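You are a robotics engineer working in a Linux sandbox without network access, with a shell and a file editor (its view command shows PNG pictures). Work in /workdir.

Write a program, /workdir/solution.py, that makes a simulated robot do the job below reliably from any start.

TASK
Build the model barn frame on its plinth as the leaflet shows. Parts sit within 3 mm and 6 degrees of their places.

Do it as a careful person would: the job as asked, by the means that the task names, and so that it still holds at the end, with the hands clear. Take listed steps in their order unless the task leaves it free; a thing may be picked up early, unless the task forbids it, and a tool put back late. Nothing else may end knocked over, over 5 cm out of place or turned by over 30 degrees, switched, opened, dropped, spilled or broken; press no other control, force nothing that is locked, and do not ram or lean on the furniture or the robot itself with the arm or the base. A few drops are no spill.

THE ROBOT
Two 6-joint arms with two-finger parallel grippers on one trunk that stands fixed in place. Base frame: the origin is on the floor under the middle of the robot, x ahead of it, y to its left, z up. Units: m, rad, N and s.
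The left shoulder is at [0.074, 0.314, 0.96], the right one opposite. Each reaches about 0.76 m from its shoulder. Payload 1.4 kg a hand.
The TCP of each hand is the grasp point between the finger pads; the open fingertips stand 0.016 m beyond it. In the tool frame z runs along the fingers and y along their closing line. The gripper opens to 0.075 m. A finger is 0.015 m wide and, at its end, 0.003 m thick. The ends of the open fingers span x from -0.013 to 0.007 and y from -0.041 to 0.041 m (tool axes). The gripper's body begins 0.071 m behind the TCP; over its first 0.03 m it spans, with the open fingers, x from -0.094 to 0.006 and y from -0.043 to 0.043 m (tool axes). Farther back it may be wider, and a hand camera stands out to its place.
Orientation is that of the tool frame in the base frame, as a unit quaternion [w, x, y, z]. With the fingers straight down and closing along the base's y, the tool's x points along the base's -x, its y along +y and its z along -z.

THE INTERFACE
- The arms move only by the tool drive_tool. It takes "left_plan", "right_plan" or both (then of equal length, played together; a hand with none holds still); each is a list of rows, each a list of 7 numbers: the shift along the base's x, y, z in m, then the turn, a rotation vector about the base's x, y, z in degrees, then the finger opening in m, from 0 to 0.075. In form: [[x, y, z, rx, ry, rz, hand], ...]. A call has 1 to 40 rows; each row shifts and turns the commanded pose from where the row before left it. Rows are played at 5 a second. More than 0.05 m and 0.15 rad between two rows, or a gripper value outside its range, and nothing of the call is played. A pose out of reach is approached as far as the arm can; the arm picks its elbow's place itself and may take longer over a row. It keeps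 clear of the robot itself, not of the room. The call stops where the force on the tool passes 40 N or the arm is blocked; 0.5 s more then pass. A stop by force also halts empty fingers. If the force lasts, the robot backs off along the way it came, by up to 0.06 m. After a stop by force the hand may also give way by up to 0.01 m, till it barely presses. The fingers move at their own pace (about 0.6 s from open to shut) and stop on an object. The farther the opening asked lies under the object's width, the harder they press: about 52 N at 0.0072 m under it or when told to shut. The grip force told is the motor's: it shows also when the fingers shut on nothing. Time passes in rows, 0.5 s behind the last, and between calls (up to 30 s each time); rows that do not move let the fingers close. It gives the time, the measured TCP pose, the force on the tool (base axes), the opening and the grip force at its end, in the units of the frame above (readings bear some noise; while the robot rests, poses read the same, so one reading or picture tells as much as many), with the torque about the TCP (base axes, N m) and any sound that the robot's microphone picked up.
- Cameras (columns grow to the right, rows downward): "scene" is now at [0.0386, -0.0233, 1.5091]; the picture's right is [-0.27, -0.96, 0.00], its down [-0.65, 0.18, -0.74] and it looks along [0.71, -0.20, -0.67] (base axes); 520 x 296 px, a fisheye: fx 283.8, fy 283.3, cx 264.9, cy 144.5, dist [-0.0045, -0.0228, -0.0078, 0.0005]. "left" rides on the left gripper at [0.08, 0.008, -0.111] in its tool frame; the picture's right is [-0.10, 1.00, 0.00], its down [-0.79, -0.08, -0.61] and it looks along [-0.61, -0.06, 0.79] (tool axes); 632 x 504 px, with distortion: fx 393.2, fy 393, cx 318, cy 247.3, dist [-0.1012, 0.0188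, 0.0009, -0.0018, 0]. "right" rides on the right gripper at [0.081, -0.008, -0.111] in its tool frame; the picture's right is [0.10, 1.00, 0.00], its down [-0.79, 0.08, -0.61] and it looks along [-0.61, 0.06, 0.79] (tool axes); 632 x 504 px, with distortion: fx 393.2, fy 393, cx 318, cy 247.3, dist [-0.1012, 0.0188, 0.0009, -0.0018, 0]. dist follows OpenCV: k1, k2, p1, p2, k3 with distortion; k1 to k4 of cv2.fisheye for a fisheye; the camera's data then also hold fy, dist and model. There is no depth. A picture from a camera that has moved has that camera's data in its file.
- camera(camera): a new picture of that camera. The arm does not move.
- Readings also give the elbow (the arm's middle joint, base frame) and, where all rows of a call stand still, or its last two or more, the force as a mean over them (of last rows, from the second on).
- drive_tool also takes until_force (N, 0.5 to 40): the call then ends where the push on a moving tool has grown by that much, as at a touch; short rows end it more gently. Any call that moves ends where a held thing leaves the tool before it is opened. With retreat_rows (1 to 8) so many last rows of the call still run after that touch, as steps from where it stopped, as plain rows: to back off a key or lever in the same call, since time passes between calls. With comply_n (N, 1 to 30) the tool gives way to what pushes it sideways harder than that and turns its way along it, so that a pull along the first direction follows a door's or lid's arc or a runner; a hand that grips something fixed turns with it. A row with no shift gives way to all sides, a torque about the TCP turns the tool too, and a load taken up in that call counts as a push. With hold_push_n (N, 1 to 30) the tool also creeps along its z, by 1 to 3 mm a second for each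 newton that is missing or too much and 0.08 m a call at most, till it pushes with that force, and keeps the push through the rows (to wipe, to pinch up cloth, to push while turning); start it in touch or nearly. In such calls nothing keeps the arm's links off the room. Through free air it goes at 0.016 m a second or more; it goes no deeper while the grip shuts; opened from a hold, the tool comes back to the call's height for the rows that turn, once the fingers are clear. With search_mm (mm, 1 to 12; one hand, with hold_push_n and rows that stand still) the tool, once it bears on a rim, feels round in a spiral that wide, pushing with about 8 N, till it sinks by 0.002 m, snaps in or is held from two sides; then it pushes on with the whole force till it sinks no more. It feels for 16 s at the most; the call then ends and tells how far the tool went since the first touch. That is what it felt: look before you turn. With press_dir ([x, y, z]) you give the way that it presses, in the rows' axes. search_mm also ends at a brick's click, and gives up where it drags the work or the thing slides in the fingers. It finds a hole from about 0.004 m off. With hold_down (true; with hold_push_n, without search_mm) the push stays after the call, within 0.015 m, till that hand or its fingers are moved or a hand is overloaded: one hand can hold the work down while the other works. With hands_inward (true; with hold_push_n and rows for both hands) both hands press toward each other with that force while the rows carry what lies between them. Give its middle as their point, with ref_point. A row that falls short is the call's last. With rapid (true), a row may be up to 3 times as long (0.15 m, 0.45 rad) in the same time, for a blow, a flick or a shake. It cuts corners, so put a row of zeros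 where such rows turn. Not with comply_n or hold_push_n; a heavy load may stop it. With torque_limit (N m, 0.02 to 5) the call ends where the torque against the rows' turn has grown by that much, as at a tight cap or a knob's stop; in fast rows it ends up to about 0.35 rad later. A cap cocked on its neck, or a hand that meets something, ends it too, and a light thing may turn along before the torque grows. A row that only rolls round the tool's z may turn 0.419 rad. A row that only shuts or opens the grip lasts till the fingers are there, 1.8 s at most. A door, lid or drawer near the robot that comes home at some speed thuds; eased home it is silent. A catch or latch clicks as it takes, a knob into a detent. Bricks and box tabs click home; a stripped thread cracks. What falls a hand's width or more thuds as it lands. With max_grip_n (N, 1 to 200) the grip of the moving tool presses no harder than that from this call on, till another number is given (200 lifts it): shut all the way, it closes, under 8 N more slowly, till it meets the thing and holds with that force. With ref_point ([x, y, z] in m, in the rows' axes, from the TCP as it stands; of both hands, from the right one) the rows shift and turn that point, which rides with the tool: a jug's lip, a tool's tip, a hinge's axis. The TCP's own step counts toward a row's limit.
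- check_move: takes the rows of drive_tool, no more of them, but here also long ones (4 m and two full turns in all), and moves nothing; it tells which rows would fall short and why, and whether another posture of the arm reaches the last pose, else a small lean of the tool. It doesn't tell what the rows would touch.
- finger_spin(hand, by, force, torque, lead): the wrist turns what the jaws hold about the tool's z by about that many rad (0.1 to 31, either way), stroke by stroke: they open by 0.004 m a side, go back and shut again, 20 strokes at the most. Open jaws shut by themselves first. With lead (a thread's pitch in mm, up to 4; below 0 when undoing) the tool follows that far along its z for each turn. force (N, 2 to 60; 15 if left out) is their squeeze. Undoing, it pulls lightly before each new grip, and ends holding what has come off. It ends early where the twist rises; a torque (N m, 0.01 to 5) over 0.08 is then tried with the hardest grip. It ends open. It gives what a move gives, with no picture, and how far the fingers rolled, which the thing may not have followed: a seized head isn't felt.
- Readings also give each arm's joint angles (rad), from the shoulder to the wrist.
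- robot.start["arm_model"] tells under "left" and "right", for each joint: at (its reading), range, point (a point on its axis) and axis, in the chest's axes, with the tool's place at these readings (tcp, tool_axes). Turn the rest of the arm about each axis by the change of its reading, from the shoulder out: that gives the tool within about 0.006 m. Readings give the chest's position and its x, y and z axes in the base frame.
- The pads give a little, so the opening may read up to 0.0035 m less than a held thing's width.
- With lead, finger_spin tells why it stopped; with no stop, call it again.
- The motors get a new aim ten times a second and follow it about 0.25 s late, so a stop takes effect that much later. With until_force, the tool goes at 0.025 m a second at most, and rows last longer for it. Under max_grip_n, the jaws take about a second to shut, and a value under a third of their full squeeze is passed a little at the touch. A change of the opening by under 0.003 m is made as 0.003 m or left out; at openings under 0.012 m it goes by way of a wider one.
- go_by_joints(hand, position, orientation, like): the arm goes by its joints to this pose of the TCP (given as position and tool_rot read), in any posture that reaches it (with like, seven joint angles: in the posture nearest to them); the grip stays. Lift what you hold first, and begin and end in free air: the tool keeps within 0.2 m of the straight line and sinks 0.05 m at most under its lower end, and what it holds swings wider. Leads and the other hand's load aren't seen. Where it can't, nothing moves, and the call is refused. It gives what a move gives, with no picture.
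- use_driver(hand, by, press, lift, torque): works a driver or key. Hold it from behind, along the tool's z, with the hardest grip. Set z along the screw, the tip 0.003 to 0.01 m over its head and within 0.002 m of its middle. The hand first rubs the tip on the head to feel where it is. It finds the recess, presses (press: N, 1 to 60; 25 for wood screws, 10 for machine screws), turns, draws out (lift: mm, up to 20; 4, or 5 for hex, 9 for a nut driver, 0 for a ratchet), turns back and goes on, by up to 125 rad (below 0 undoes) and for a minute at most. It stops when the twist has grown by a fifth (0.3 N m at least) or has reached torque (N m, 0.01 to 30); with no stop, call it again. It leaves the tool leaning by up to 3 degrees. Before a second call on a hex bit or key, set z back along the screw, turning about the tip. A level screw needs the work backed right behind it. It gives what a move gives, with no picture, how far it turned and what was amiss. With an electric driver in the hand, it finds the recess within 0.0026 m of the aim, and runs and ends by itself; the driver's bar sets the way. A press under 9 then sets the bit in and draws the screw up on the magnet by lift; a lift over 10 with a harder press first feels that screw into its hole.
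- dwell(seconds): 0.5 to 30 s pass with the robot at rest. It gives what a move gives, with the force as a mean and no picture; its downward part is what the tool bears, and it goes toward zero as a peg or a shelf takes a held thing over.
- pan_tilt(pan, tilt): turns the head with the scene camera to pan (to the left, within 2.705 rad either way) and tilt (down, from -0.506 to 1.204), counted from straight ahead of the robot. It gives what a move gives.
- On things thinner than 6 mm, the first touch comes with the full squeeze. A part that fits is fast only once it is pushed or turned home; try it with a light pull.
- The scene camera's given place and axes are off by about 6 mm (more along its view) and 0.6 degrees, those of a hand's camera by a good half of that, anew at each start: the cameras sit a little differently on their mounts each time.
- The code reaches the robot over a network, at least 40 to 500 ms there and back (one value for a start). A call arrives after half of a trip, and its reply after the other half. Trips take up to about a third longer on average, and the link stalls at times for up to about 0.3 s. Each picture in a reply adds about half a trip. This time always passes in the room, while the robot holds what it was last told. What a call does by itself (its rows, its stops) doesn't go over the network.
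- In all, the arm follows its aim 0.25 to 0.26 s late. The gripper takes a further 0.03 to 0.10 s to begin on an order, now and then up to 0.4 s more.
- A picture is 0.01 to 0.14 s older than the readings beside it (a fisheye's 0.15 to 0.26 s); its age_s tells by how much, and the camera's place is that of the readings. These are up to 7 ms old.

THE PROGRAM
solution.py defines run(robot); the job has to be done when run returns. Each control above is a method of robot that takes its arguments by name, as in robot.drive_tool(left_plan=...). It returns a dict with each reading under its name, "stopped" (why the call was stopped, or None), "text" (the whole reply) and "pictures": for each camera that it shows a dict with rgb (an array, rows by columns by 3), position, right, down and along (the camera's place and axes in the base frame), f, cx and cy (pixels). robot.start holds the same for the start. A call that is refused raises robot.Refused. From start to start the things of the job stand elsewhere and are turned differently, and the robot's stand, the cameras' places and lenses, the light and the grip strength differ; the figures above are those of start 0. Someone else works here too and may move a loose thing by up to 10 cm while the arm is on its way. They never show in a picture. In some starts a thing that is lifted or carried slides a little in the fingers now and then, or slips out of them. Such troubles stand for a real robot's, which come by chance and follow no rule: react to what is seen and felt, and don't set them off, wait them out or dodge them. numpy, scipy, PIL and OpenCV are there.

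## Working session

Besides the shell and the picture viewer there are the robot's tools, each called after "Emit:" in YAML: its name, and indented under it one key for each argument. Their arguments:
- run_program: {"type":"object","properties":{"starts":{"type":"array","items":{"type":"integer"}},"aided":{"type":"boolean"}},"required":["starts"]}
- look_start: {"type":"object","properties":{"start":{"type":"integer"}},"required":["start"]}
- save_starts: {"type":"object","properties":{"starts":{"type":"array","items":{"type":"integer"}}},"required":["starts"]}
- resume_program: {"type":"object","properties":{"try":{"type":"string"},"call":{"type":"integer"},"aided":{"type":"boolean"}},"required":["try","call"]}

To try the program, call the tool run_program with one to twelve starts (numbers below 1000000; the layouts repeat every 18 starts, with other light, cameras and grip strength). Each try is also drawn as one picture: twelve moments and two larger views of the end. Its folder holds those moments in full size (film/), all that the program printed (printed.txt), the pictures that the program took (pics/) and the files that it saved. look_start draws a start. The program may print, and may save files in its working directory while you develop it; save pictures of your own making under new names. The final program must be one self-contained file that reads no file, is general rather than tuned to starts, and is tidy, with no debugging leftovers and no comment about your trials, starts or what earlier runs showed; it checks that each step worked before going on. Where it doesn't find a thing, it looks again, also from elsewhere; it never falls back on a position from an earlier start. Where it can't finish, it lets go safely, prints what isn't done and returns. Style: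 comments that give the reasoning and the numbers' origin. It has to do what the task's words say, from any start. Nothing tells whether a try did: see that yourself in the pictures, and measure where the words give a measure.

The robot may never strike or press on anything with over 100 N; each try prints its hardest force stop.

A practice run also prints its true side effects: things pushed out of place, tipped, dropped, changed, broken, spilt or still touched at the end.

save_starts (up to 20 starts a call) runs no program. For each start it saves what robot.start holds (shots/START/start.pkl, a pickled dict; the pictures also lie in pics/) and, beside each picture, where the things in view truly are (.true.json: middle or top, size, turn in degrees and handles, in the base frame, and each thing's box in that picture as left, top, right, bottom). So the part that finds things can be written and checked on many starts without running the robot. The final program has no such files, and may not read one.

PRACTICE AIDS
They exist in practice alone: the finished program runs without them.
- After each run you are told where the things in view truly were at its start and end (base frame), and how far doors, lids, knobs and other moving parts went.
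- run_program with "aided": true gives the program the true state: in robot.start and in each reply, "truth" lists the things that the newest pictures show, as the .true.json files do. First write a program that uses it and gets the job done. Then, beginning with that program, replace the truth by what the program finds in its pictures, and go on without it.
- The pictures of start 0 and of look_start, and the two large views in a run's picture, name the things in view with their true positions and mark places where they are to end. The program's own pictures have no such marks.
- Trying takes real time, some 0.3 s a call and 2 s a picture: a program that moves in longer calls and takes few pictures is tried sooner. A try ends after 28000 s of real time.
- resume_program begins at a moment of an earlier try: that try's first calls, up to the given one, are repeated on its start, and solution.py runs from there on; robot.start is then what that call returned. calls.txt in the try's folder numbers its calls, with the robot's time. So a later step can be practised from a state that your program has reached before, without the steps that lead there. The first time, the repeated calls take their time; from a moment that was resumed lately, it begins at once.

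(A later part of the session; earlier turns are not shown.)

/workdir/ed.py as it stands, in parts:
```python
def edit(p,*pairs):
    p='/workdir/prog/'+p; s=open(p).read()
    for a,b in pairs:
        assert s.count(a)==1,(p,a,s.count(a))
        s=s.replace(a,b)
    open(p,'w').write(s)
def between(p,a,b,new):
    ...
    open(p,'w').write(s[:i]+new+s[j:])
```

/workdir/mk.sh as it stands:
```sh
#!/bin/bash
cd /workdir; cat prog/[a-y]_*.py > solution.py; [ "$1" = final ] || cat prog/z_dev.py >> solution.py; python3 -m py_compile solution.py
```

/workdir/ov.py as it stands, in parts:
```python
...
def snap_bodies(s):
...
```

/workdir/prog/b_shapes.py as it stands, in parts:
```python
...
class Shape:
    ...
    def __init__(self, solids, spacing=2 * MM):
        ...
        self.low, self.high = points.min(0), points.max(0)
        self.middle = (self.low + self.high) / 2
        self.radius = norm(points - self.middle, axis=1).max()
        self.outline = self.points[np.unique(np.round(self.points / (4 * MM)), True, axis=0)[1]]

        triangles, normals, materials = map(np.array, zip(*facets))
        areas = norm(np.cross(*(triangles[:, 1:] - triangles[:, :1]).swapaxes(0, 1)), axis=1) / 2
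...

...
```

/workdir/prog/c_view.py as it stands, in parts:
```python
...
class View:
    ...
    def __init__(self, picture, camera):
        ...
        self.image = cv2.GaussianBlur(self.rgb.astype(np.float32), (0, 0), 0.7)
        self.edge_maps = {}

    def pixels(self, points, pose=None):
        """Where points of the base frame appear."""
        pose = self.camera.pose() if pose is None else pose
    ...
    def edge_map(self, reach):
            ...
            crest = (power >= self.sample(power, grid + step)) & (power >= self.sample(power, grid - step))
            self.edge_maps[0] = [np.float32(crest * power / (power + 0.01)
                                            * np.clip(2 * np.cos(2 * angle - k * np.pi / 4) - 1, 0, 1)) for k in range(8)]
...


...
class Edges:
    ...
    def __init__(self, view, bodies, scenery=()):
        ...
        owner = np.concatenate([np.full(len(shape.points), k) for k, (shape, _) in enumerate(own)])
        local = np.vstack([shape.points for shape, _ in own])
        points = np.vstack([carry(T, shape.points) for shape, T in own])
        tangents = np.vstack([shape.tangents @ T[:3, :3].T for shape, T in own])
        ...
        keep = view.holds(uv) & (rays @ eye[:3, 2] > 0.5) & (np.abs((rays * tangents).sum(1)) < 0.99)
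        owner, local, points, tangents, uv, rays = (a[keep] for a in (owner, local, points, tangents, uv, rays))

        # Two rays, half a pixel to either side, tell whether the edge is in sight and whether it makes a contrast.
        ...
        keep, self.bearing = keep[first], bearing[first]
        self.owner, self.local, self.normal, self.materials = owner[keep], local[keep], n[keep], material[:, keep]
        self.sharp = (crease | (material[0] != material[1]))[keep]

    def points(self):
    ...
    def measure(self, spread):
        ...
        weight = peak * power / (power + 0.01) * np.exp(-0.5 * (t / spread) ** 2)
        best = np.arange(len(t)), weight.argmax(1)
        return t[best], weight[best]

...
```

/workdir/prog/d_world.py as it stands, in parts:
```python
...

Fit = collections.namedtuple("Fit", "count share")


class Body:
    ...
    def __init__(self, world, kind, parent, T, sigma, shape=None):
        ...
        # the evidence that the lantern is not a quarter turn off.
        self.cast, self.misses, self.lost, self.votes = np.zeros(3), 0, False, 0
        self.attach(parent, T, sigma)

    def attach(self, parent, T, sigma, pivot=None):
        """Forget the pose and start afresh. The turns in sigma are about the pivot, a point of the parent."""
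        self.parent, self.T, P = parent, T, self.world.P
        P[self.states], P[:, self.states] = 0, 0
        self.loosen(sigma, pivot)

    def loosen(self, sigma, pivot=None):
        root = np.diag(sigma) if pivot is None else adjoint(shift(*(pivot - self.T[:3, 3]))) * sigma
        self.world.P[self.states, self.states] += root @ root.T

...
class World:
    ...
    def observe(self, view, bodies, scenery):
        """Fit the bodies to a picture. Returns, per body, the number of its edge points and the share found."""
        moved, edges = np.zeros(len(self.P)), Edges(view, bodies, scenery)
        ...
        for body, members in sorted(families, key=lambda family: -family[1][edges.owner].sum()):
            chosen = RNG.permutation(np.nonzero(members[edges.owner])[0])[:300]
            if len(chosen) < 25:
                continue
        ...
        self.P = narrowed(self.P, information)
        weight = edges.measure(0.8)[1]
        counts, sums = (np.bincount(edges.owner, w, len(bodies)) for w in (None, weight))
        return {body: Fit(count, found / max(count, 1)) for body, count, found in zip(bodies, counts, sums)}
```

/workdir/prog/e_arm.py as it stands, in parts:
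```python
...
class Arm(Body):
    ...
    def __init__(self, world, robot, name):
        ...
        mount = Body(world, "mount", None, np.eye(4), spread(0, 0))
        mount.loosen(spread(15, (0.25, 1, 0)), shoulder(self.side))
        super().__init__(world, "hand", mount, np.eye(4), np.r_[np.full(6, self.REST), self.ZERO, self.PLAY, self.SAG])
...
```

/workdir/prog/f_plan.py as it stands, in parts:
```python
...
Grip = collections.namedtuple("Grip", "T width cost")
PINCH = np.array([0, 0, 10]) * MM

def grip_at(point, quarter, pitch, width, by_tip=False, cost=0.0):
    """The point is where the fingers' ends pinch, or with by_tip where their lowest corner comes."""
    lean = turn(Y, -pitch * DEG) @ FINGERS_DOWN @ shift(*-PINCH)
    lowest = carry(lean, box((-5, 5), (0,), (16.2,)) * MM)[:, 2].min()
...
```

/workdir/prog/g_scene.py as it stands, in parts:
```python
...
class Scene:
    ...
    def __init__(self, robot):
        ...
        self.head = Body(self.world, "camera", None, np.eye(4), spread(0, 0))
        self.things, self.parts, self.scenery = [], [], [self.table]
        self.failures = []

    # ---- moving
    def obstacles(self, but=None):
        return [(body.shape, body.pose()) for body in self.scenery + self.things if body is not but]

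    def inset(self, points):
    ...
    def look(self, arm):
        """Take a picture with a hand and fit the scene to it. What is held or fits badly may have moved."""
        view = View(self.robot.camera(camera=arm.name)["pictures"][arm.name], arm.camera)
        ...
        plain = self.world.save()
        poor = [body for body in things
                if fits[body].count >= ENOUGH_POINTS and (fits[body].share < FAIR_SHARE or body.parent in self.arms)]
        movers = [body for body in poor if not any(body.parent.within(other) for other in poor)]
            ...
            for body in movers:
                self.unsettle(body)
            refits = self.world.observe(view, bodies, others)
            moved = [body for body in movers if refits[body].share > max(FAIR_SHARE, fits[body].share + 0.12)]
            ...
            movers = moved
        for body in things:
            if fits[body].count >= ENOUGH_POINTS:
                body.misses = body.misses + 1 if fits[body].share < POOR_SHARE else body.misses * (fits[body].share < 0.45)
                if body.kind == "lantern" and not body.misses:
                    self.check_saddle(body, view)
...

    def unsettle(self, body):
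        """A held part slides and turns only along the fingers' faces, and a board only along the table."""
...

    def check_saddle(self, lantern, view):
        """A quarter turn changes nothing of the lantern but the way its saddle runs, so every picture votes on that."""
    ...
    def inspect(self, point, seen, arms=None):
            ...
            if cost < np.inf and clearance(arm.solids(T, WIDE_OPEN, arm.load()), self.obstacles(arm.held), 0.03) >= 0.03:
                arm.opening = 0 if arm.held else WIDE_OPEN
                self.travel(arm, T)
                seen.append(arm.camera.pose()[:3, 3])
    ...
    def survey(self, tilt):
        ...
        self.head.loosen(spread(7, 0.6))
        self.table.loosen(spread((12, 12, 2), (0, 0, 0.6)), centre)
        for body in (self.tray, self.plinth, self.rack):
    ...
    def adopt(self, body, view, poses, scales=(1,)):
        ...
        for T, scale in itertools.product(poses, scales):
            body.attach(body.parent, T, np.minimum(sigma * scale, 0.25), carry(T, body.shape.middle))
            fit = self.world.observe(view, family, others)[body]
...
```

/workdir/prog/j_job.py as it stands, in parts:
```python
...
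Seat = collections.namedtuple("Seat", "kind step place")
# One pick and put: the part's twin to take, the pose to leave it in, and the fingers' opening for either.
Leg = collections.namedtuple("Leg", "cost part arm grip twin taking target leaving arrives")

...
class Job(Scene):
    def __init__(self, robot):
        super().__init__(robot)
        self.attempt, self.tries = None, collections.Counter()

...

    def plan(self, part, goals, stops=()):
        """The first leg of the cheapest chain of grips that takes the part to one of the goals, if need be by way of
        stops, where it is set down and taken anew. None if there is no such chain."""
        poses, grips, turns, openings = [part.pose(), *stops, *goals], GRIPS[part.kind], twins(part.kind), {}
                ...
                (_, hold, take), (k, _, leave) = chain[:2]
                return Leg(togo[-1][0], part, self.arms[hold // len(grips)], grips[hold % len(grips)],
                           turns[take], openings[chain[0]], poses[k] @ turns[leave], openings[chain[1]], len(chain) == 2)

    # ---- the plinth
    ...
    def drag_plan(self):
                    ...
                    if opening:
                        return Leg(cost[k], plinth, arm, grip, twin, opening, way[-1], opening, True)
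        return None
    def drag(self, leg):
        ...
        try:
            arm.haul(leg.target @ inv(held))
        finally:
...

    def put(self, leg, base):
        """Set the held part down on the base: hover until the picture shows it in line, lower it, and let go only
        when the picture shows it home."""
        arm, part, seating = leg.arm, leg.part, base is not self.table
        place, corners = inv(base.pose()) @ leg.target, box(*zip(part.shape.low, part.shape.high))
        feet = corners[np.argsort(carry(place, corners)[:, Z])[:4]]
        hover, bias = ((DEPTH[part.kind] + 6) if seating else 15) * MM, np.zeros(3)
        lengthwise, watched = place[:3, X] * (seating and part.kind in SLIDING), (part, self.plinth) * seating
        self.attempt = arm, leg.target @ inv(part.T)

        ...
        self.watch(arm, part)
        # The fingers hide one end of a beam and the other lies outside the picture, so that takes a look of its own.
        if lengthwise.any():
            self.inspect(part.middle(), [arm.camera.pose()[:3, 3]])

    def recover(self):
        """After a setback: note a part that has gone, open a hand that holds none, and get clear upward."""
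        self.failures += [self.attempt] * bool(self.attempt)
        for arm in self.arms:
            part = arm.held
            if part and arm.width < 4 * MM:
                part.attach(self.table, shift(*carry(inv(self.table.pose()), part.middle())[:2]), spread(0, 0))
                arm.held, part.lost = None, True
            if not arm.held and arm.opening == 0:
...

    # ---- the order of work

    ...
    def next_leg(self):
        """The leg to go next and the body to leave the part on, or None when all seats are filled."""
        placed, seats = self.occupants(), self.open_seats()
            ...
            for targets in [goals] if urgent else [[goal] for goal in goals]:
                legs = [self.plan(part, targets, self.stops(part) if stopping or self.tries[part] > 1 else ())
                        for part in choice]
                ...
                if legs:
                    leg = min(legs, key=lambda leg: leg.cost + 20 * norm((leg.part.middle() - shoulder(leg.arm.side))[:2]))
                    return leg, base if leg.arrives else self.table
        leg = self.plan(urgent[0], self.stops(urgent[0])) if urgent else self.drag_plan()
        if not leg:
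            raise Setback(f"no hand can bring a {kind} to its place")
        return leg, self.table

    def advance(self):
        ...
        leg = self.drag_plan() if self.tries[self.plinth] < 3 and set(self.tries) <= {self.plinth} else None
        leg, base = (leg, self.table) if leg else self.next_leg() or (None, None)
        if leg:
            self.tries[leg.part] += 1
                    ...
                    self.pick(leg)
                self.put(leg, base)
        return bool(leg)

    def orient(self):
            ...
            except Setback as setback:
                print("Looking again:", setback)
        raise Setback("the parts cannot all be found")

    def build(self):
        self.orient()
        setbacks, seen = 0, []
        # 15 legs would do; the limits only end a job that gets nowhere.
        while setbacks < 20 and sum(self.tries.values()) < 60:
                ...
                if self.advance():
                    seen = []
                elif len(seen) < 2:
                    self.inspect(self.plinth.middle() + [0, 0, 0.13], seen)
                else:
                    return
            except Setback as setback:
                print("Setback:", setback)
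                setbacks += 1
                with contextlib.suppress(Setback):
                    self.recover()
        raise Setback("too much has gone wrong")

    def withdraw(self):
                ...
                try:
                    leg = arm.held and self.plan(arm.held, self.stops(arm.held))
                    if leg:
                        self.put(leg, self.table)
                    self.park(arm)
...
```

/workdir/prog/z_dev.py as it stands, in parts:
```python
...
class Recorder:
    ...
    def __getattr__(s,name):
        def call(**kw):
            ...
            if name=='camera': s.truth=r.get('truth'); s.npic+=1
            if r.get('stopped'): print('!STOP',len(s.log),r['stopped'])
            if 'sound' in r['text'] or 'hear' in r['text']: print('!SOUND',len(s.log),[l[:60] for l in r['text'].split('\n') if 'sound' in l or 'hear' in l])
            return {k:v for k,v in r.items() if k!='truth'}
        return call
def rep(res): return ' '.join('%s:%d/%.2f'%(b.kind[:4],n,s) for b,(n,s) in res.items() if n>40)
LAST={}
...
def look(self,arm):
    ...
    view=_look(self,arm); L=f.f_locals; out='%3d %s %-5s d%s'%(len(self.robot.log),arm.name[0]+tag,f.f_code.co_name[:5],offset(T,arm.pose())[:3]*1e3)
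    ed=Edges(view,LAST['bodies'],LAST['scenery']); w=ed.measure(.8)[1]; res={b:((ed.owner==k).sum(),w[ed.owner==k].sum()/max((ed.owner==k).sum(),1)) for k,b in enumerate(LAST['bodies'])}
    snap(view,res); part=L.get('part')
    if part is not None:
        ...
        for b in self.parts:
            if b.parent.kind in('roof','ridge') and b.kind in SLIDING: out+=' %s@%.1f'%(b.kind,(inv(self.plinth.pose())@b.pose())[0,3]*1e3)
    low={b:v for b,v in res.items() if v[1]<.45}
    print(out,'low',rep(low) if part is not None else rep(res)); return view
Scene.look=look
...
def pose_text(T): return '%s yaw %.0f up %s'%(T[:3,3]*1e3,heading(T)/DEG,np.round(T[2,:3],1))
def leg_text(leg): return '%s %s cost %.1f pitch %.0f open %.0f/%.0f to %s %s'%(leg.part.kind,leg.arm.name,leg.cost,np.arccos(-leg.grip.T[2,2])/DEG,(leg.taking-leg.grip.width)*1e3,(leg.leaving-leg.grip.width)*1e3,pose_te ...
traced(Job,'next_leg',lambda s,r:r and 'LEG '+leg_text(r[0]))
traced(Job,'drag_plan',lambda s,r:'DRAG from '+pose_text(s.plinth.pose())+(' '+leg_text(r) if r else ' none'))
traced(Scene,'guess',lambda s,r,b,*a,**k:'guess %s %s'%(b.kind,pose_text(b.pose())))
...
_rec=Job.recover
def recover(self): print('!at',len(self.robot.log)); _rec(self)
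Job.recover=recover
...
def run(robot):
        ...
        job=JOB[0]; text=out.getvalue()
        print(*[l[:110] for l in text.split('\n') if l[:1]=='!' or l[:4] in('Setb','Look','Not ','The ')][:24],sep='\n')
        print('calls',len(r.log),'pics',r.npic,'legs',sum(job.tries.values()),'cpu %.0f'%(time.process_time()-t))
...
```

```bash
cd /workdir; python3 - <<'E'
exec(open('ed.py').read())
edit('b_shapes.py',
("""        self.middle = (self.low + self.high) / 2
""","""        self.middle = (self.low + self.high) / 2
        # Only a beam's few cross edges tell where it lies lengthwise.
        length, width, height = self.high - self.low
        self.ends = (np.abs(self.tangents[:, X]) < 0.9) & (length > 8 * max(width, height))
"""),
("""SHAPES = {"plinth\"""","""def stand_shape():
    \"\"\"The robot's own stand and shoulders, as large as check_move shows that it shuns them.\"\"\"
    shoulders = [turned_part([(125, 880), (125, 980), (70, 1050)], 60) + [0, y, 0] for y in (-300, 300)]
    return Shape([(solid, CASING) for solid in [box((-200, 215), (-490, 490), (700, 895)), *shoulders]], spacing=0.03)


SHAPES = {"stand": stand_shape(), "plinth\""""))
edit('c_view.py',
("""        self.edge_maps = {}
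""","""        self.edge_maps = {}
        # A shadow across a purlin must not pass for its end. By this measure purlins are 0.3 red or more, oak is 0.
        self.inside_red = cv2.erode(np.float32(np.log(self.image + 3) @ [1, -1.5, 0.5] > 0.2), np.ones((5, 5)))
"""),
("crest * power / (power + 0.01)","crest * (1 - self.inside_red) * power / (power + 0.01)"),
("""        local = np.vstack([shape.points for shape, _ in own])
""","""        local, ends = np.vstack([shape.points for shape, _ in own]), np.concatenate([shape.ends for shape, _ in own])
"""),
("""        owner, local, points, tangents, uv, rays = (a[keep] for a in (owner, local, points, tangents, uv, rays))
""","""        owner, local, ends, points, tangents, uv, rays = (a[keep] for a in (owner, local, ends, points, tangents, uv, rays))
"""),
("""        self.owner, self.local, self.normal, self.materials = owner[keep], local[keep], n[keep], material[:, keep]
        self.sharp = (crease | (material[0] != material[1]))[keep]
""","""        self.owner, self.local, self.normal, self.ends = owner[keep], local[keep], n[keep], ends[keep]
        self.red_ends = self.ends & ((material[:, keep] == RED).sum(0) == 1)
"""),
("""        best = np.arange(len(t)), weight.argmax(1)
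""","""        weight[self.red_ends] *= 1 - self.view.sample(self.view.inside_red, line[self.red_ends, 3:-3])
        best = np.arange(len(t)), weight.argmax(1)
"""))
edit('d_world.py',
("""Fit = collections.namedtuple("Fit", "count share")
""","""# How a body fits a picture: its edge points and the share of them found, the same for a beam's ends alone, and the
# verdict from both.
Fit = collections.namedtuple("Fit", "count sides ends share")
"""),
("""        self.cast, self.misses, self.lost, self.votes = np.zeros(3), 0, False, 0
""","""        self.cast, self.misses, self.lost, self.votes, self.fit = np.zeros(3), 0, False, 0, Fit(0, 0, 0, 0)
"""),
("""    def attach(self, parent, T, sigma, pivot=None):
        \"\"\"Forget the pose and start afresh. The turns in sigma are about the pivot, a point of the parent.\"\"\"""",
"""    def attach(self, parent, T, sigma, about=None):
        \"\"\"Forget the pose and start afresh.\"\"\""""),
("""        self.loosen(sigma, pivot)

    def loosen(self, sigma, pivot=None):
        root = np.diag(sigma) if pivot is None else adjoint(shift(*(pivot - self.T[:3, 3]))) * sigma
""","""        self.loosen(sigma, about)

    def loosen(self, sigma, about=None):
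        \"\"\"Add doubt, along and about the axes of a frame in the parent; by default the parent's, moved to the body.\"\"\"
        root = np.diag(sigma) if about is None else adjoint(shift(*-self.T[:3, 3]) @ about) * sigma
"""),
("""            chosen = RNG.permutation(np.nonzero(members[edges.owner])[0])[:300]
""","""            chosen = RNG.permutation(np.repeat(np.arange(len(edges.owner)), members[edges.owner] * (1 + 6 * edges.ends)))[:300]
"""),
("""        weight = edges.measure(0.8)[1]
        counts, sums = (np.bincount(edges.owner, w, len(bodies)) for w in (None, weight))
        return {body: Fit(count, found / max(count, 1)) for body, count, found in zip(bodies, counts, sums)}
""","""        weight, fits = edges.measure(0.8)[1], {}
        for k, body in enumerate(bodies):
            own, ends = weight[edges.owner == k], weight[(edges.owner == k) & edges.ends]
            # Ends that are where they should be score 0.5 or more, others under 0.2. A held beam shows only one.
            sides, telling = own.sum() / max(len(own), 1), len(ends) >= (3 if body.parent.kind == "hand" else 6)
            fits[body] = Fit(len(own), sides, len(ends), min(sides, ends.mean() + 0.15) if telling else sides)
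        return fits
"""),
("Fit the bodies to a picture. Returns, per body, the number of its edge points and the share found.","Fit the bodies to a picture. Returns a Fit for each."))
edit('e_arm.py',("spread(15, (0.25, 1, 0)), shoulder(self.side))","spread(15, (0.25, 1, 0)), shift(*shoulder(self.side)))"))
edit('f_plan.py',("PINCH = np.array([0, 0, 10]) * MM","PINCH = shift(z=10 * MM)"),("FINGERS_DOWN @ shift(*-PINCH)","FINGERS_DOWN @ inv(PINCH)"))
edit('g_scene.py',
("""        return [(body.shape, body.pose()) for body in self.scenery + self.things if body is not but]
""","""        return [(body.shape, body.pose()) for body in self.scenery + self.things + [self.stand] if body is not but]
"""),
("""        self.things, self.parts, self.scenery = [], [], [self.table]
        self.failures = []
""","""        self.stand = Body(self.world, "stand", None, np.eye(4), spread(0, 0))
        self.things, self.parts, self.scenery = [], [], [self.table]
        # The arm and tool pose being tried, and those that have led to setbacks.
        self.attempt, self.failures = None, []
"""),
("What is held or fits badly may have moved.","What fits badly gets the chance to have moved."),
("poor = [body for body in things\n                if fits[body].count >= ENOUGH_POINTS and (fits[body].share < FAIR_SHARE or body.parent in self.arms)]",
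"poor = [body for body in things if fits[body].count >= ENOUGH_POINTS and fits[body].share < FAIR_SHARE]"),
("                self.unsettle(body)\n","                self.unsettle(body, fits[body])\n"),
("""        for body in things:
            if fits[body].count >= ENOUGH_POINTS:
""","""        for body in things:
            body.fit = fits[body]
            if fits[body].count >= ENOUGH_POINTS:
"""),
("""                arm.opening = 0 if arm.held else WIDE_OPEN
""","""                arm.opening, self.attempt = 0 if arm.held else WIDE_OPEN, (arm, T)
"""),
("spread((12, 12, 2), (0, 0, 0.6)), centre)","spread((12, 12, 2), (0, 0, 0.6)), shift(*centre))"),
("np.minimum(sigma * scale, 0.25), carry(T, body.shape.middle))","np.minimum(sigma * scale, 0.25), shift(*carry(T, body.shape.middle)))"))
between('g_scene.py',"    def unsettle(","    def check_saddle",'''    def unsettle(self, body, fit):
        """A held part slides down the fingers' faces and turns between them, a beam whose sides still fit can only
        have slid lengthwise, and a board moves only along the table."""
        if body.parent in self.arms:
            up = body.parent.pose()[Z, :3]
            body.loosen(spread((0.7, 0.3, 3), (1.5, 7, 1.5)) * min(1 + body.misses, 3), PINCH @ turn(Y, np.arctan2(up[X], up[Z])))
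        elif fit.sides >= FAIR_SHARE:
            body.loosen(spread((12, 0.3, 0.3), 0.1), body.T)
        else:
            body.loosen(spread((5, 5, 3), (3, 3, 4)) if body in self.parts else spread((10, 10, 0), (0, 0, 4)))

''')
edit('j_job.py',
("        self.attempt, self.tries = None, collections.Counter()","        self.tries = collections.Counter()"),
("""        # The fingers hide one end of a beam and the other lies outside the picture, so that takes a look of its own.
        if lengthwise.any():
            self.inspect(part.middle(), [arm.camera.pose()[:3, 3]])
""","""        if lengthwise.any():
            self.gauge([arm.camera.pose()[:3, 3]])

    def gauge(self, seen):
        \"\"\"Look at the roof twice, and on until the ends of all its beams have been seen: the hand that lays a beam
        sees it end-on, and may have shifted the others.\"\"\"
        beams = [part for part in self.parts if part.kind in SLIDING and part.parent is self.roof and not part.lost]
        while len(seen) < (5 if beams else 2):
            self.inspect(self.plinth.middle() + [0, 0, 0.14], seen)
            beams = [beam for beam in beams if beam.fit.ends < 6 or beam.fit.share < FAIR_SHARE]
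"""),
("""                print("Looking again:", setback)
""","""                self.recover(setback)
"""),
("""        setbacks, seen = 0, []
""","""        setbacks, checked = 0, False
"""),
("""                    seen = []
                elif len(seen) < 2:
                    self.inspect(self.plinth.middle() + [0, 0, 0.13], seen)
                else:
                    return
            except Setback as setback:
                print("Setback:", setback)
                setbacks += 1
                with contextlib.suppress(Setback):
                    self.recover()
""","""                    checked = False
                elif checked:
                    return
                else:
                    self.gauge([])
                    checked = True
            except Setback as setback:
                setbacks += 1
                self.recover(setback)
"""),
("""                    print("Setback:", setback)
                    with contextlib.suppress(Setback):
                        self.recover()
""","""                    self.recover(setback)
"""))
between('j_job.py',"    def recover(self):","    # ---- the order",'''    def recover(self, setback):
        """Note a part that has gone, open a hand that holds none, and get clear upward."""
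        print("Setback:", setback)
        attempt, self.attempt = self.attempt, None
        self.failures += [attempt] * bool(attempt)
        for arm in self.arms:
            part = arm.held
            if part and arm.width < 4 * MM:
                part.attach(self.table, shift(*carry(inv(self.table.pose()), part.middle())[:2]), spread(0, 0))
                arm.held, part.lost = None, True
            with contextlib.suppress(Setback):
                if not arm.held and arm.opening == 0:
                    arm.grip(arm.width + 14 * MM)
                if attempt and attempt[0] is arm:
                    arm.line(self.above(arm, arm.pose(), 0.04))

''')
edit('z_dev.py',("def recover(self): print('!at',len(self.robot.log)); _rec(self)","def recover(self,s): print('!at',len(self.robot.log),end=' '); _rec(self,s)"),
("for b,(n,s) in res.items() if n>40","for b,(n,s,*_) in res.items() if n>40"),
("""    ed=Edges(view,LAST['bodies'],LAST['scenery']); w=ed.measure(.8)[1]; res={b:((ed.owner==k).sum(),w[ed.owner==k].sum()/max((ed.owner==k).sum(),1)) for k,b in enumerate(LAST['bodies'])}
""","""    res={b:(b.fit.count,b.fit.share) for b in LAST['bodies']}
"""),
("out+=' %s@%.1f'%(b.kind,(inv(self.plinth.pose())@b.pose())[0,3]*1e3)","out+=' %s@%.1f(%d)'%(b.kind,(inv(self.plinth.pose())@b.pose())[0,3]*1e3,b.fit.ends)"),
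("print(out,'low',rep(low) if part is not None else rep(res))","print(out,'low',rep(low))"),
("l[:110] for l","l.replace('Setback: ','')[:100] for l"),("            if r.get('stopped'): print('!STOP',len(s.log),r['stopped'])\n",""))
E
grep -n "sharp\|\.materials" prog/*.py | head; ./mk.sh; awk '($1+0>=225 && $1+0<=305) || /LEG plate/' runs/017_start33/log.txt | cut -c1-180
```

```text
prog/b_shapes.py:11:        self.planes, self.balls, self.materials, points, tangents, facets = [], [], [], [], [], []
prog/b_shapes.py:19:            self.materials.append(material)
prog/b_shapes.py:55:        for planes, material in zip(self.planes, self.materials):
prog/c_view.py:118:        for planes, ball, stuff in zip(shape.planes, shape.balls, shape.materials) if len(near) else ():
LEG plate right cost 12.2 pitch 30 open 16/16 to [428.6  33.5 849.8] yaw 89 up [-0.  0.  1.]  (0.1s)
225 r  put   d[-0.1 -0.  -0.8] err[ 0.3  1.4 22.7][0.1 0.3 0.1] slip[-0.   0.   0.1][-0. -0.  0.] plate:130/0.82 low 
228 r  put   d[ 0.6 -0.7 -0.6] err[ 0.2  1.2 28.2][ 0.  -0.4 -0.1] slip[-0.  0.  0.][-0. -0.  0.] plate:130/0.82 low 
230 rP put   d[0.4 0.3 0.5] err[ 0.7  0.8 -0.5][ 0.3 -0.5  0. ] roof[0. 0. 0.] slip[0. 0. 0.][ 0.1 -0.1 -0.1] plate:114/0.82 low 
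233 r  put   d[-0.5  1.  -0.2] SET[-0.2  0.4 -0.1][0.  0.2 0. ] plate:138/0.82 low 
LEG plate right cost 11.2 pitch 20 open 16/16 to [332.6  34.4 849.8] yaw 89 up [-0.  0.  1.]  (0.0s)
235 r  reach d[-0.4  2.1  0.8] err[-0.2 -1.8 54.2][-0.1  0.  -0.2] plate:159/0.84 low 
238 r  reach d[0.  0.3 0.4] err[ 1.   1.4 15.7][ 0.3 -0.3 -0.1] plate:171/0.86 low plin:54/0.32
240 r  reach d[ 0.  -0.2 -0.1] err[-1.2 -0.2 -0.4][0.  0.1 0.2] plate:176/0.79 low 
243 r  pick  d[-0.1  1.4  0.9] slip[0.7 0.3 0.2][ 0.3 -0.2  0.4] plate:128/0.82 low 
245 r  put   d[-0.4  0.4 -2. ] err[ 1.6  0.3 50.2][-0.8  0.4 -1.6] slip[-0.1 -0.   0.3][ 0.1 -0.1 -0. ] plate:129/0.87 low 
248 r  put   d[-0.2  0.  -0.5] err[-0.6 -0.9 23.1][ 0.1 -0.   0.1] slip[-0.1  0.   0.1][ 0. -0. -0.] plate:129/0.88 low 
251 r  put   d[-0.  -0.7 -0.6] err[ 0.2 -0.1 22.8][-0.2  0.4 -0. ] slip[-0.   0.   0.1][-0. -0. -0.] plate:129/0.88 low 
253 rP put   d[-0.4  0.7  0.3] err[ 7.6  9.6 18.7][ 0.1 -1.9 -0. ] roof[-0.1  0.3 -0. ] slip[-0.3  0.  -1.6][-0.1  2.8  0. ] plate:130/0.86 low 
255 rP put   d[-1.2  0.3 -1.4] err[ 2.8  6.9 12.5][ 3.8 -2.5  0.1] roof[-0.   0.3 -0. ] slip[-0.2  0.  -0.6][-0.  1. -0.] plate:129/0.87 low 
259 r  put   d[-0.6  0.  -1.5] err[-0.8  0.  23.9][-1.  -0.1 -0.1] slip[-0.3  0.  -0.5][-0.1  0.9 -0. ] plate:129/0.89 low 
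261 rP put   d[0.1 0.3 1.4] err[ 9.1 12.2 18.6][ 0.  -2.  -0.1] roof[-0.2  0.4 -0. ] slip[-0.4 -0.  -2. ][-0.3  3.2  0. ] plate:128/0.81 low 
263 rP put   d[-0.1 -0.7 -1.3] err[ 1.5  1.1 18.6][ 0.1 -2.4  0.2] roof[-0.   0.3 -0.1] slip[-0.4  0.  -2.6][-0.5  4.1  0. ] plate:131/0.88 low 
267 r  put   d[-0.7 -0.  -0.8] err[ 0.1 -0.9 26. ][-4.   0.5  0.3] slip[-0.5 -0.  -2.7][-0.3  4.2 -0. ] plate:131/0.86 low 
270 r  put   d[ 0.1 -0.4 -0.5] err[-0.4 -0.4 23.9][-0.4  0.2 -0.1] slip[-0.  0.  0.][-0.2 -0.   0.1] plate:131/0.85 low 
272 rP put   d[ 0.1 -0.2  0. ] err[ 5.  10.  13.3][ 3.2 -0.8  0.2] roof[-0.1  0.3 -0.1] slip[0.  0.  0.3][-0.  -0.5  0. ] plate:128/0.84 low 
274 rP put   d[-0.3  0.2 -0.3] err[ 2.9  4.1 11.4][ 4.3 -2.2  0.2] roof[-0.1  0.3 -0.1] slip[0.1 0.  0.3][ 0.  -0.5  0. ] plate:129/0.85 low 
278 r  put   d[ 0.  -0.4 -1.1] err[-0.2  0.5 25.2][ 0.1 -0.1 -0.1] slip[-0.  -0.   0.1][ 0.1 -0.  -0.1] plate:131/0.77 low 
280 rP put   d[ 0.6 -0.2  1. ] err[ 7.3 11.  18.6][ 0.1 -1.9 -0.2] roof[-0.2  0.3 -0. ] slip[-0.4  0.1 -1.9][0.1 2.9 0.1] plate:130/0.87 low 
282 rP put   d[-0.4  0.4 -0.4] err[ 4.1  6.2 13.4][ 3.2 -3.1  0.1] roof[-0.2  0.4  0. ] slip[-0.2  0.1 -1. ][0.  1.3 0.2] plate:127/0.87 low 
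286 r  put   d[-0.3 -0.9 -1.7] err[-0.7 -0.2 23.5][-1.4 -0.  -0.1] slip[-0.1  0.1 -1.1][-0.   1.3  0.2] plate:127/0.87 low 
288 rP put   d[0.8 0.1 1.7] err[ 9.3 12.8 18.8][-0.  -1.8  0.1] roof[-0.1  0.4 -0. ] slip[-0.5 -0.1 -2. ][-0.2  3.2 -0.1] plate:129/0.87 low 
290 rP put   d[0.4 0.2 0.2] err[ 4.5 -1.  19.1][-0.  -3.9 -0.1] roof[-0.2  0.4 -0. ] slip[-0.6 -0.1 -2.1][-0.1  3.6 -0.1] plate:128/0.87 low 
LEG plate right cost 16.7 pitch 26 open -13/16 to [332.3  34.4 849.9] yaw 89 up [-0.  0.  1.]  (0.0s)
294 r  put   d[ 0.2 -0.6 -1.5] err[-0.7 -1.8 53.9][-3.9  0.2  0.3] slip[-0.4 -0.1 -2.1][-0.1  3.3 -0.2] plate:128/0.86 low 
297 r  put   d[ 0.1 -0.3 -0.4] err[-0.2 -0.7 23.4][0.1 0.3 0.1] slip[-0.  0.  0.][-0. -0.  0.] plate:129/0.83 low 
299 rP put   d[ 0.7 -0.2  0. ] err[ 0.2  0.  -0.2][ 0.2  0.1 -0.1] roof[ 0.1  0.4 -0.1] slip[ 0.1 -0.  -0. ][ 0.1 -0.  -0. ] plate:111/0.80 low 
302 r  put   d[-0.6  0.7 -0.2] SET[ 0.2 -0.4 -0.3][0.2 0.3 0. ] plate:143/0.89 low post:44/0.41
305 l  reach d[-0.7  1.5  0.3] err[-2.8 -2.8 51.6][ 0.   0.4 -0.1] truss:473/0.62 low 
```

```bash
cd /workdir; python3 - <<'E'
import pickle,numpy as np
np.set_printoptions(suppress=True,precision=1,linewidth=200)
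st,L,S=pickle.load(open('runs/017_start33/log.pkl','rb'))
for s in S:
    if s['n'] not in (248,251,253,259,270,278,286,297,299): continue
    tr=L[s['n']-1][2]['truth']; pl=[t for t in tr if t['name']=='barn plinth'][0]; P=[b for b in s['things'] if b[0]=='plinth'][0][1]
    f=lambda t:(np.array(t['centre'])-pl['centre'])*1e3
    h=[b for b in s['things'] if b[2]=='hand' and b[0]=='plate'][0][1]
    print(s['n'],pl['yaw'],'est',(h[:3,3]+.005*h[:3,2]-P[:3,3]-[0,0,.015])*1e3,*[(f(t),t['yaw'],t['tilt']) for t in tr if t['name']=='wall plate' and f(t)[0]<0],'|',*[(f(t)[:2],t['tilt']) for t in tr if t['name']=='barn post' and f(t)[0]<0])
for n in range(249,256):
    nm,kw,e=L[n-1]
    if nm=='drive_tool': print(n,len(kw['right_plan']),np.sum(kw['right_plan'],0)[:6]*[1e3,1e3,1e3,1,1,1],np.array(e['right_position'])*1e3,np.array(e['right_joint angles'])*1e3)
for n in range(295,300):
    nm,kw,e=L[n-1]
    if nm=='drive_tool': print(n,len(kw['right_plan']),np.sum(kw['right_plan'],0)[:6]*[1e3,1e3,1e3,1,1,1],np.array(e['right_position'])*1e3,np.array(e['right_joint angles'])*1e3)
E
python3 ov.py runs/017_start33 -c 3 -z 150,100,480,504 251 253 297
```

```text
248 89.0 est [-50.7  -3.5 123.1] (array([-50.,  -4., 123.]), 91.0, 1) | (array([-49., -95.]), 0) (array([-47.,  97.]), 0) (array([-48.,   0.]), 0)
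251 89.0 est [-49.8  -2.6 122.8] (array([-49.,  -3., 123.]), 91.0, 1) | (array([-49., -95.]), 0) (array([-47.,  97.]), 0) (array([-48.,   0.]), 0)
253 89.0 est [-42.5   7.1 118.7] (array([-42.,   7., 119.]), 91.0, 2) | (array([-45., -91.]), 6) (array([-43., 101.]), 7) (array([-44.,   5.]), 6)
259 89.0 est [-50.9  -2.4 123.8] (array([-50.,  -3., 124.]), 91.0, 1) | (array([-49., -96.]), 0) (array([-47.,  96.]), 0) (array([-48.,   0.]), 0)
270 89.0 est [-50.4  -2.9 123.9] (array([-50.,  -4., 124.]), 91.0, 1) | (array([-49., -95.]), 0) (array([-47.,  97.]), 0) (array([-48.,   0.]), 0)
278 89.0 est [-50.2  -2.1 125.2] (array([-49.,  -3., 125.]), 91.0, 0) | (array([-49., -95.]), 0) (array([-47.,  96.]), 0) (array([-48.,   1.]), 0)
286 89.0 est [-50.7  -2.6 123.5] (array([-50.,  -3., 124.]), 91.0, 2) | (array([-49., -95.]), 0) (array([-47.,  96.]), 0) (array([-48.,   0.]), 0)
297 89.0 est [-48.   -0.1 123.4] (array([-47.,  -1., 124.]), 90.0, 0) | (array([-49., -95.]), 0) (array([-47.,  96.]), 0) (array([-48.,   1.]), 0)
299 89.0 est [-47.4   0.4  99.7] (array([-47.,   0., 100.]), 90.0, 0) | (array([-48., -95.]), 1) (array([-47.,  96.]), 0) (array([-47.,   0.]), 0)
249 5 [-4.8  9.7 45.7  1.2 -3.4 -0.5] [321.8  51.4 908.4] [ 895.  588.    0. 1333.  988. 1325. -623.]
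250 10 [  5.2  -8.8 -46.   -1.4   3.5   0.4] [327.6  47.2 888.5] [ 871.  618.    0. 1367.  944. 1300. -641.]
252 14 [ -1.4  -0.5 -27.3   0.1  -0.3   0. ] [334.1  56.2 882.8] [ 871.  604.    0. 1419.  840. 1299. -641.]
254 16 [-4.7 -6.  16.7  2.1 -1.8 -0.1] [329.6  52.2 879. ] [ 869.  555.    0. 1517.  757. 1286. -641.]
295 8 [-7.5  8.6  6.   6.1 -1.3 -0. ] [321.7  54.7 903.6] [ 859.  482.    0. 1548.  749. 1222. -592.]
296 10 [ 10.5 -10.9 -35.4  -1.6   1.8   0.1] [329.6  48.9 886.7] [ 829.  504.    0. 1583.  698. 1196. -618.]
298 13 [ -0.8   0.2 -28.1  -0.1  -0.2  -0. ] [329.7  50.6 863.1] [ 831.  534.    0. 1637.  613. 1196. -616.]
```

View /workdir/tmp/a.png

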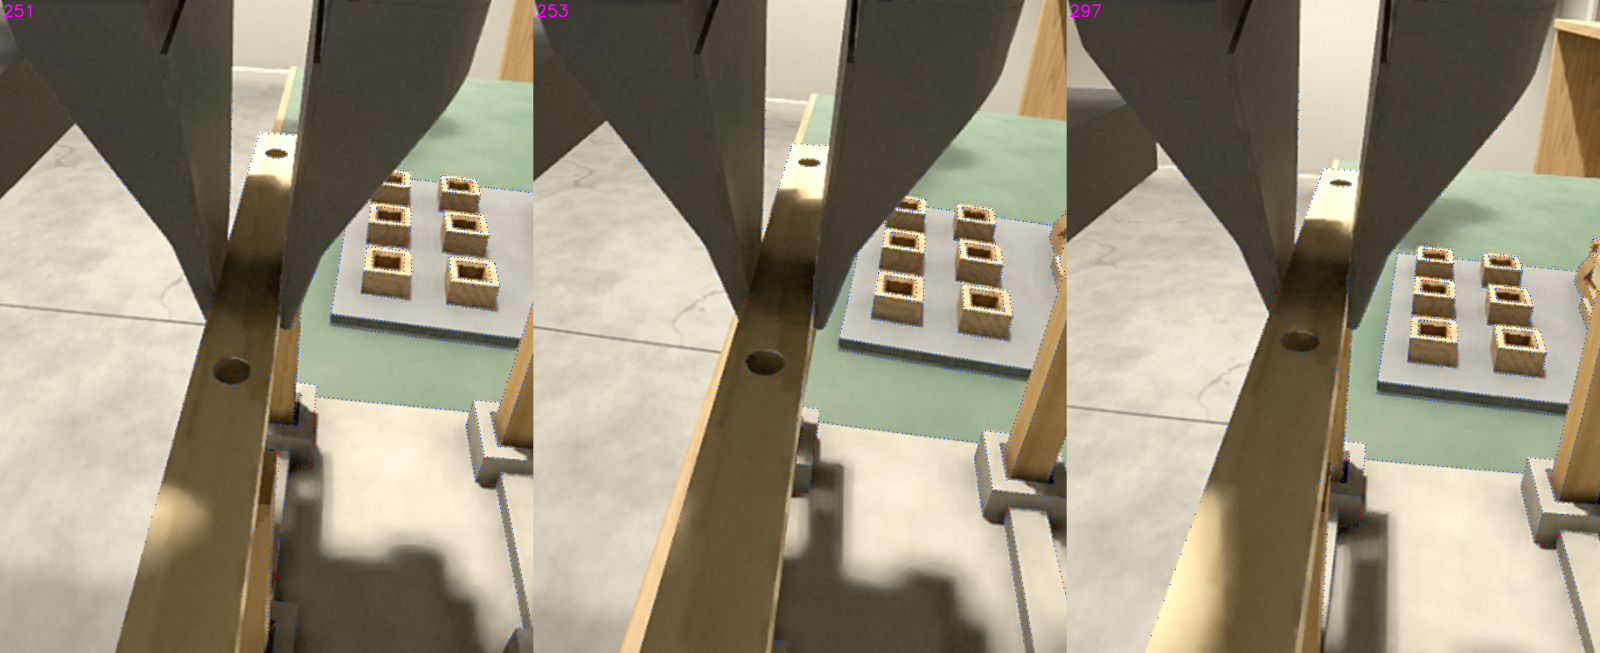

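```bash
cd /workdir; python3 - <<'E'
exec(open('ed.py').read())
edit('j_job.py',
("""# One pick and put: the part's twin to take, the pose to leave it in, and the fingers' opening for either.
Leg = collections.namedtuple("Leg", "cost part arm grip twin taking target leaving arrives")""",
"""# One pick and put: the part's twin to take, the body to leave it on and its pose there, and the fingers' opening for
# taking and for leaving it.
Leg = collections.namedtuple("Leg", "cost part arm grip twin base place taking leaving")"""),
("def plan(self, part, goals, stops=()):","def plan(self, part, base, goals, stops=()):"),
("takes the part to one of the goals, if need be by way of\n        stops,","takes the part to one of the goals on the base, if need be by\n        way of stops,"),
("""                return Leg(togo[-1][0], part, self.arms[hold // len(grips)], grips[hold % len(grips)],
                           turns[take], openings[chain[0]], poses[k] @ turns[leave], openings[chain[1]], len(chain) == 2)
""","""                base = base if len(chain) == 2 else self.table
                return Leg(togo[-1][0], part, self.arms[hold // len(grips)], grips[hold % len(grips)], turns[take],
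                           base, inv(base.pose()) @ poses[k] @ turns[leave], openings[chain[0]], openings[chain[1]])
"""),
("return Leg(cost[k], plinth, arm, grip, twin, opening, way[-1], opening, True)","return Leg(cost[k], plinth, arm, grip, twin, self.table, inv(self.table.pose()) @ way[-1], opening, opening)"),
("arm.haul(leg.target @ inv(held))","arm.haul(self.table.pose() @ leg.place @ inv(held))"),
("def put(self, leg, base):","def put(self, leg):"),
("""        arm, part, seating = leg.arm, leg.part, base is not self.table
        place, corners = inv(base.pose()) @ leg.target, box(*zip(part.shape.low, part.shape.high))
""","""        arm, part, base, place = leg.arm, leg.part, leg.base, leg.place
        seating, corners = base is not self.table, box(*zip(part.shape.low, part.shape.high))
"""),
("self.attempt = arm, leg.target @ inv(part.T)","self.attempt = arm, base.pose() @ place @ inv(part.T)"),
("The leg to go next and the body to leave the part on, or None","The leg to go next, or None"),
("self.plan(part, targets, self.stops(part) if","self.plan(part, base, targets, self.stops(part) if"),
("""                    leg = min(legs, key=lambda leg: leg.cost + 20 * norm((leg.part.middle() - shoulder(leg.arm.side))[:2]))
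                    return leg, base if leg.arrives else self.table
        leg = self.plan(urgent[0], self.stops(urgent[0])) if urgent else self.drag_plan()
""","""                    return min(legs, key=lambda leg: leg.cost + 20 * norm((leg.part.middle() - shoulder(leg.arm.side))[:2]))
        leg = self.plan(urgent[0], self.table, self.stops(urgent[0])) if urgent else self.drag_plan()
"""),
("        return leg, self.table\n","        return leg\n"),
("        leg, base = (leg, self.table) if leg else self.next_leg() or (None, None)\n","        leg = leg or self.next_leg()\n"),
("                self.put(leg, base)\n","                self.put(leg)\n"),
("self.plan(arm.held, self.stops(arm.held))","self.plan(arm.held, self.table, self.stops(arm.held))"),
("self.put(leg, self.table)","self.put(leg)"))
edit('z_dev.py',("pose_text(leg.target),'' if leg.arrives else 'STOP')","pose_text(leg.base.pose()@leg.place),'STOP'*(leg.base.kind=='table'))"),("leg_text(r[0])","leg_text(r)"))
E
./mk.sh; cat > x9.py <<'E'
# offline check of the ends logic on logged pictures
import sys
args=sys.argv[1:]; sys.argv=sys.argv[:1]
exec(open('ov.py').read())
for r,ns in (('runs/017_start5',(423,464,502,541,544)),('runs/017_start7',(433,470,490))):
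    st,L=load(r); S={s['n']:s for s in SNAP[r]}
    for n in ns:
        if n not in S: continue
        w,v,B,O=snap_bodies(S[n]); root=Body(w,'roof',None,np.eye(4),spread(0,0))
        for b in B: b.parent=root
        v.camera.loosen(spread(.5,.1)); sv=w.save(); f=w.observe(v,B,O); w.restore(sv); P=[b for b in B if b.kind=='plinth'][0]
        bad=[b for b in B if b.kind in SLIDING and f[b].count>=60 and f[b].share<.5]
        for b in bad: b.loosen(spread((12,.3,.3),.1),b.T)
        g=w.observe(v,B,O)
        print(r[5:],n,[(b.kind,f[b].ends,round(f[b].share,2),round(g[b].share,2),round((inv(P.T)@b.T)[0,3]*1e3,1)) for b in B if b.kind in SLIDING and b.T[2,3]>.88])
E
python3 x9.py 2>&1 | sed 's/np.float..//g'
```

```text
017_start5 423 [('purlin', 27, (0.4), (0.8), (-17.8)), ('purlin', 13, (0.22), (0.84), (6.3))]
017_start5 464 [('purlin', 15, (0.17), (0.74), (-18.2)), ('purlin', 19, (0.79), (0.79), (-2.4))]
017_start5 502 [('purlin', 14, (0.22), (0.81), (-17.8)), ('purlin', 0, (0.0), (0.0), (-2.4)), ('ridge', 41, (0.8), (0.8), (1.1))]
017_start5 541 [('purlin', 13, (0.21), (0.79), (-17.7)), ('purlin', 5, (0.74), (0.76), (-2.5)), ('ridge', 21, (0.75), (0.74), (1.1))]
017_start5 544 [('purlin', 8, (0.15), (0.71), (-18.2)), ('purlin', 19, (0.63), (0.63), (-2.6)), ('ridge', 42, (0.68), (0.68), (1.1))]
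017_start7 433 [('purlin', 26, (0.23), (0.75), (-12.8)), ('purlin', 12, (0.77), (0.77), (3.3))]
017_start7 470 [('purlin', 14, (0.22), (0.72), (-12.5)), ('purlin', 21, (0.73), (0.73), (-0.2))]
017_start7 490 [('purlin', 2, (0.76), (0.76), (1.0)), ('purlin', 0, (0.76), (0.76), (-0.0)), ('ridge', 22, (0.72), (0.72), (-0.2))]
```

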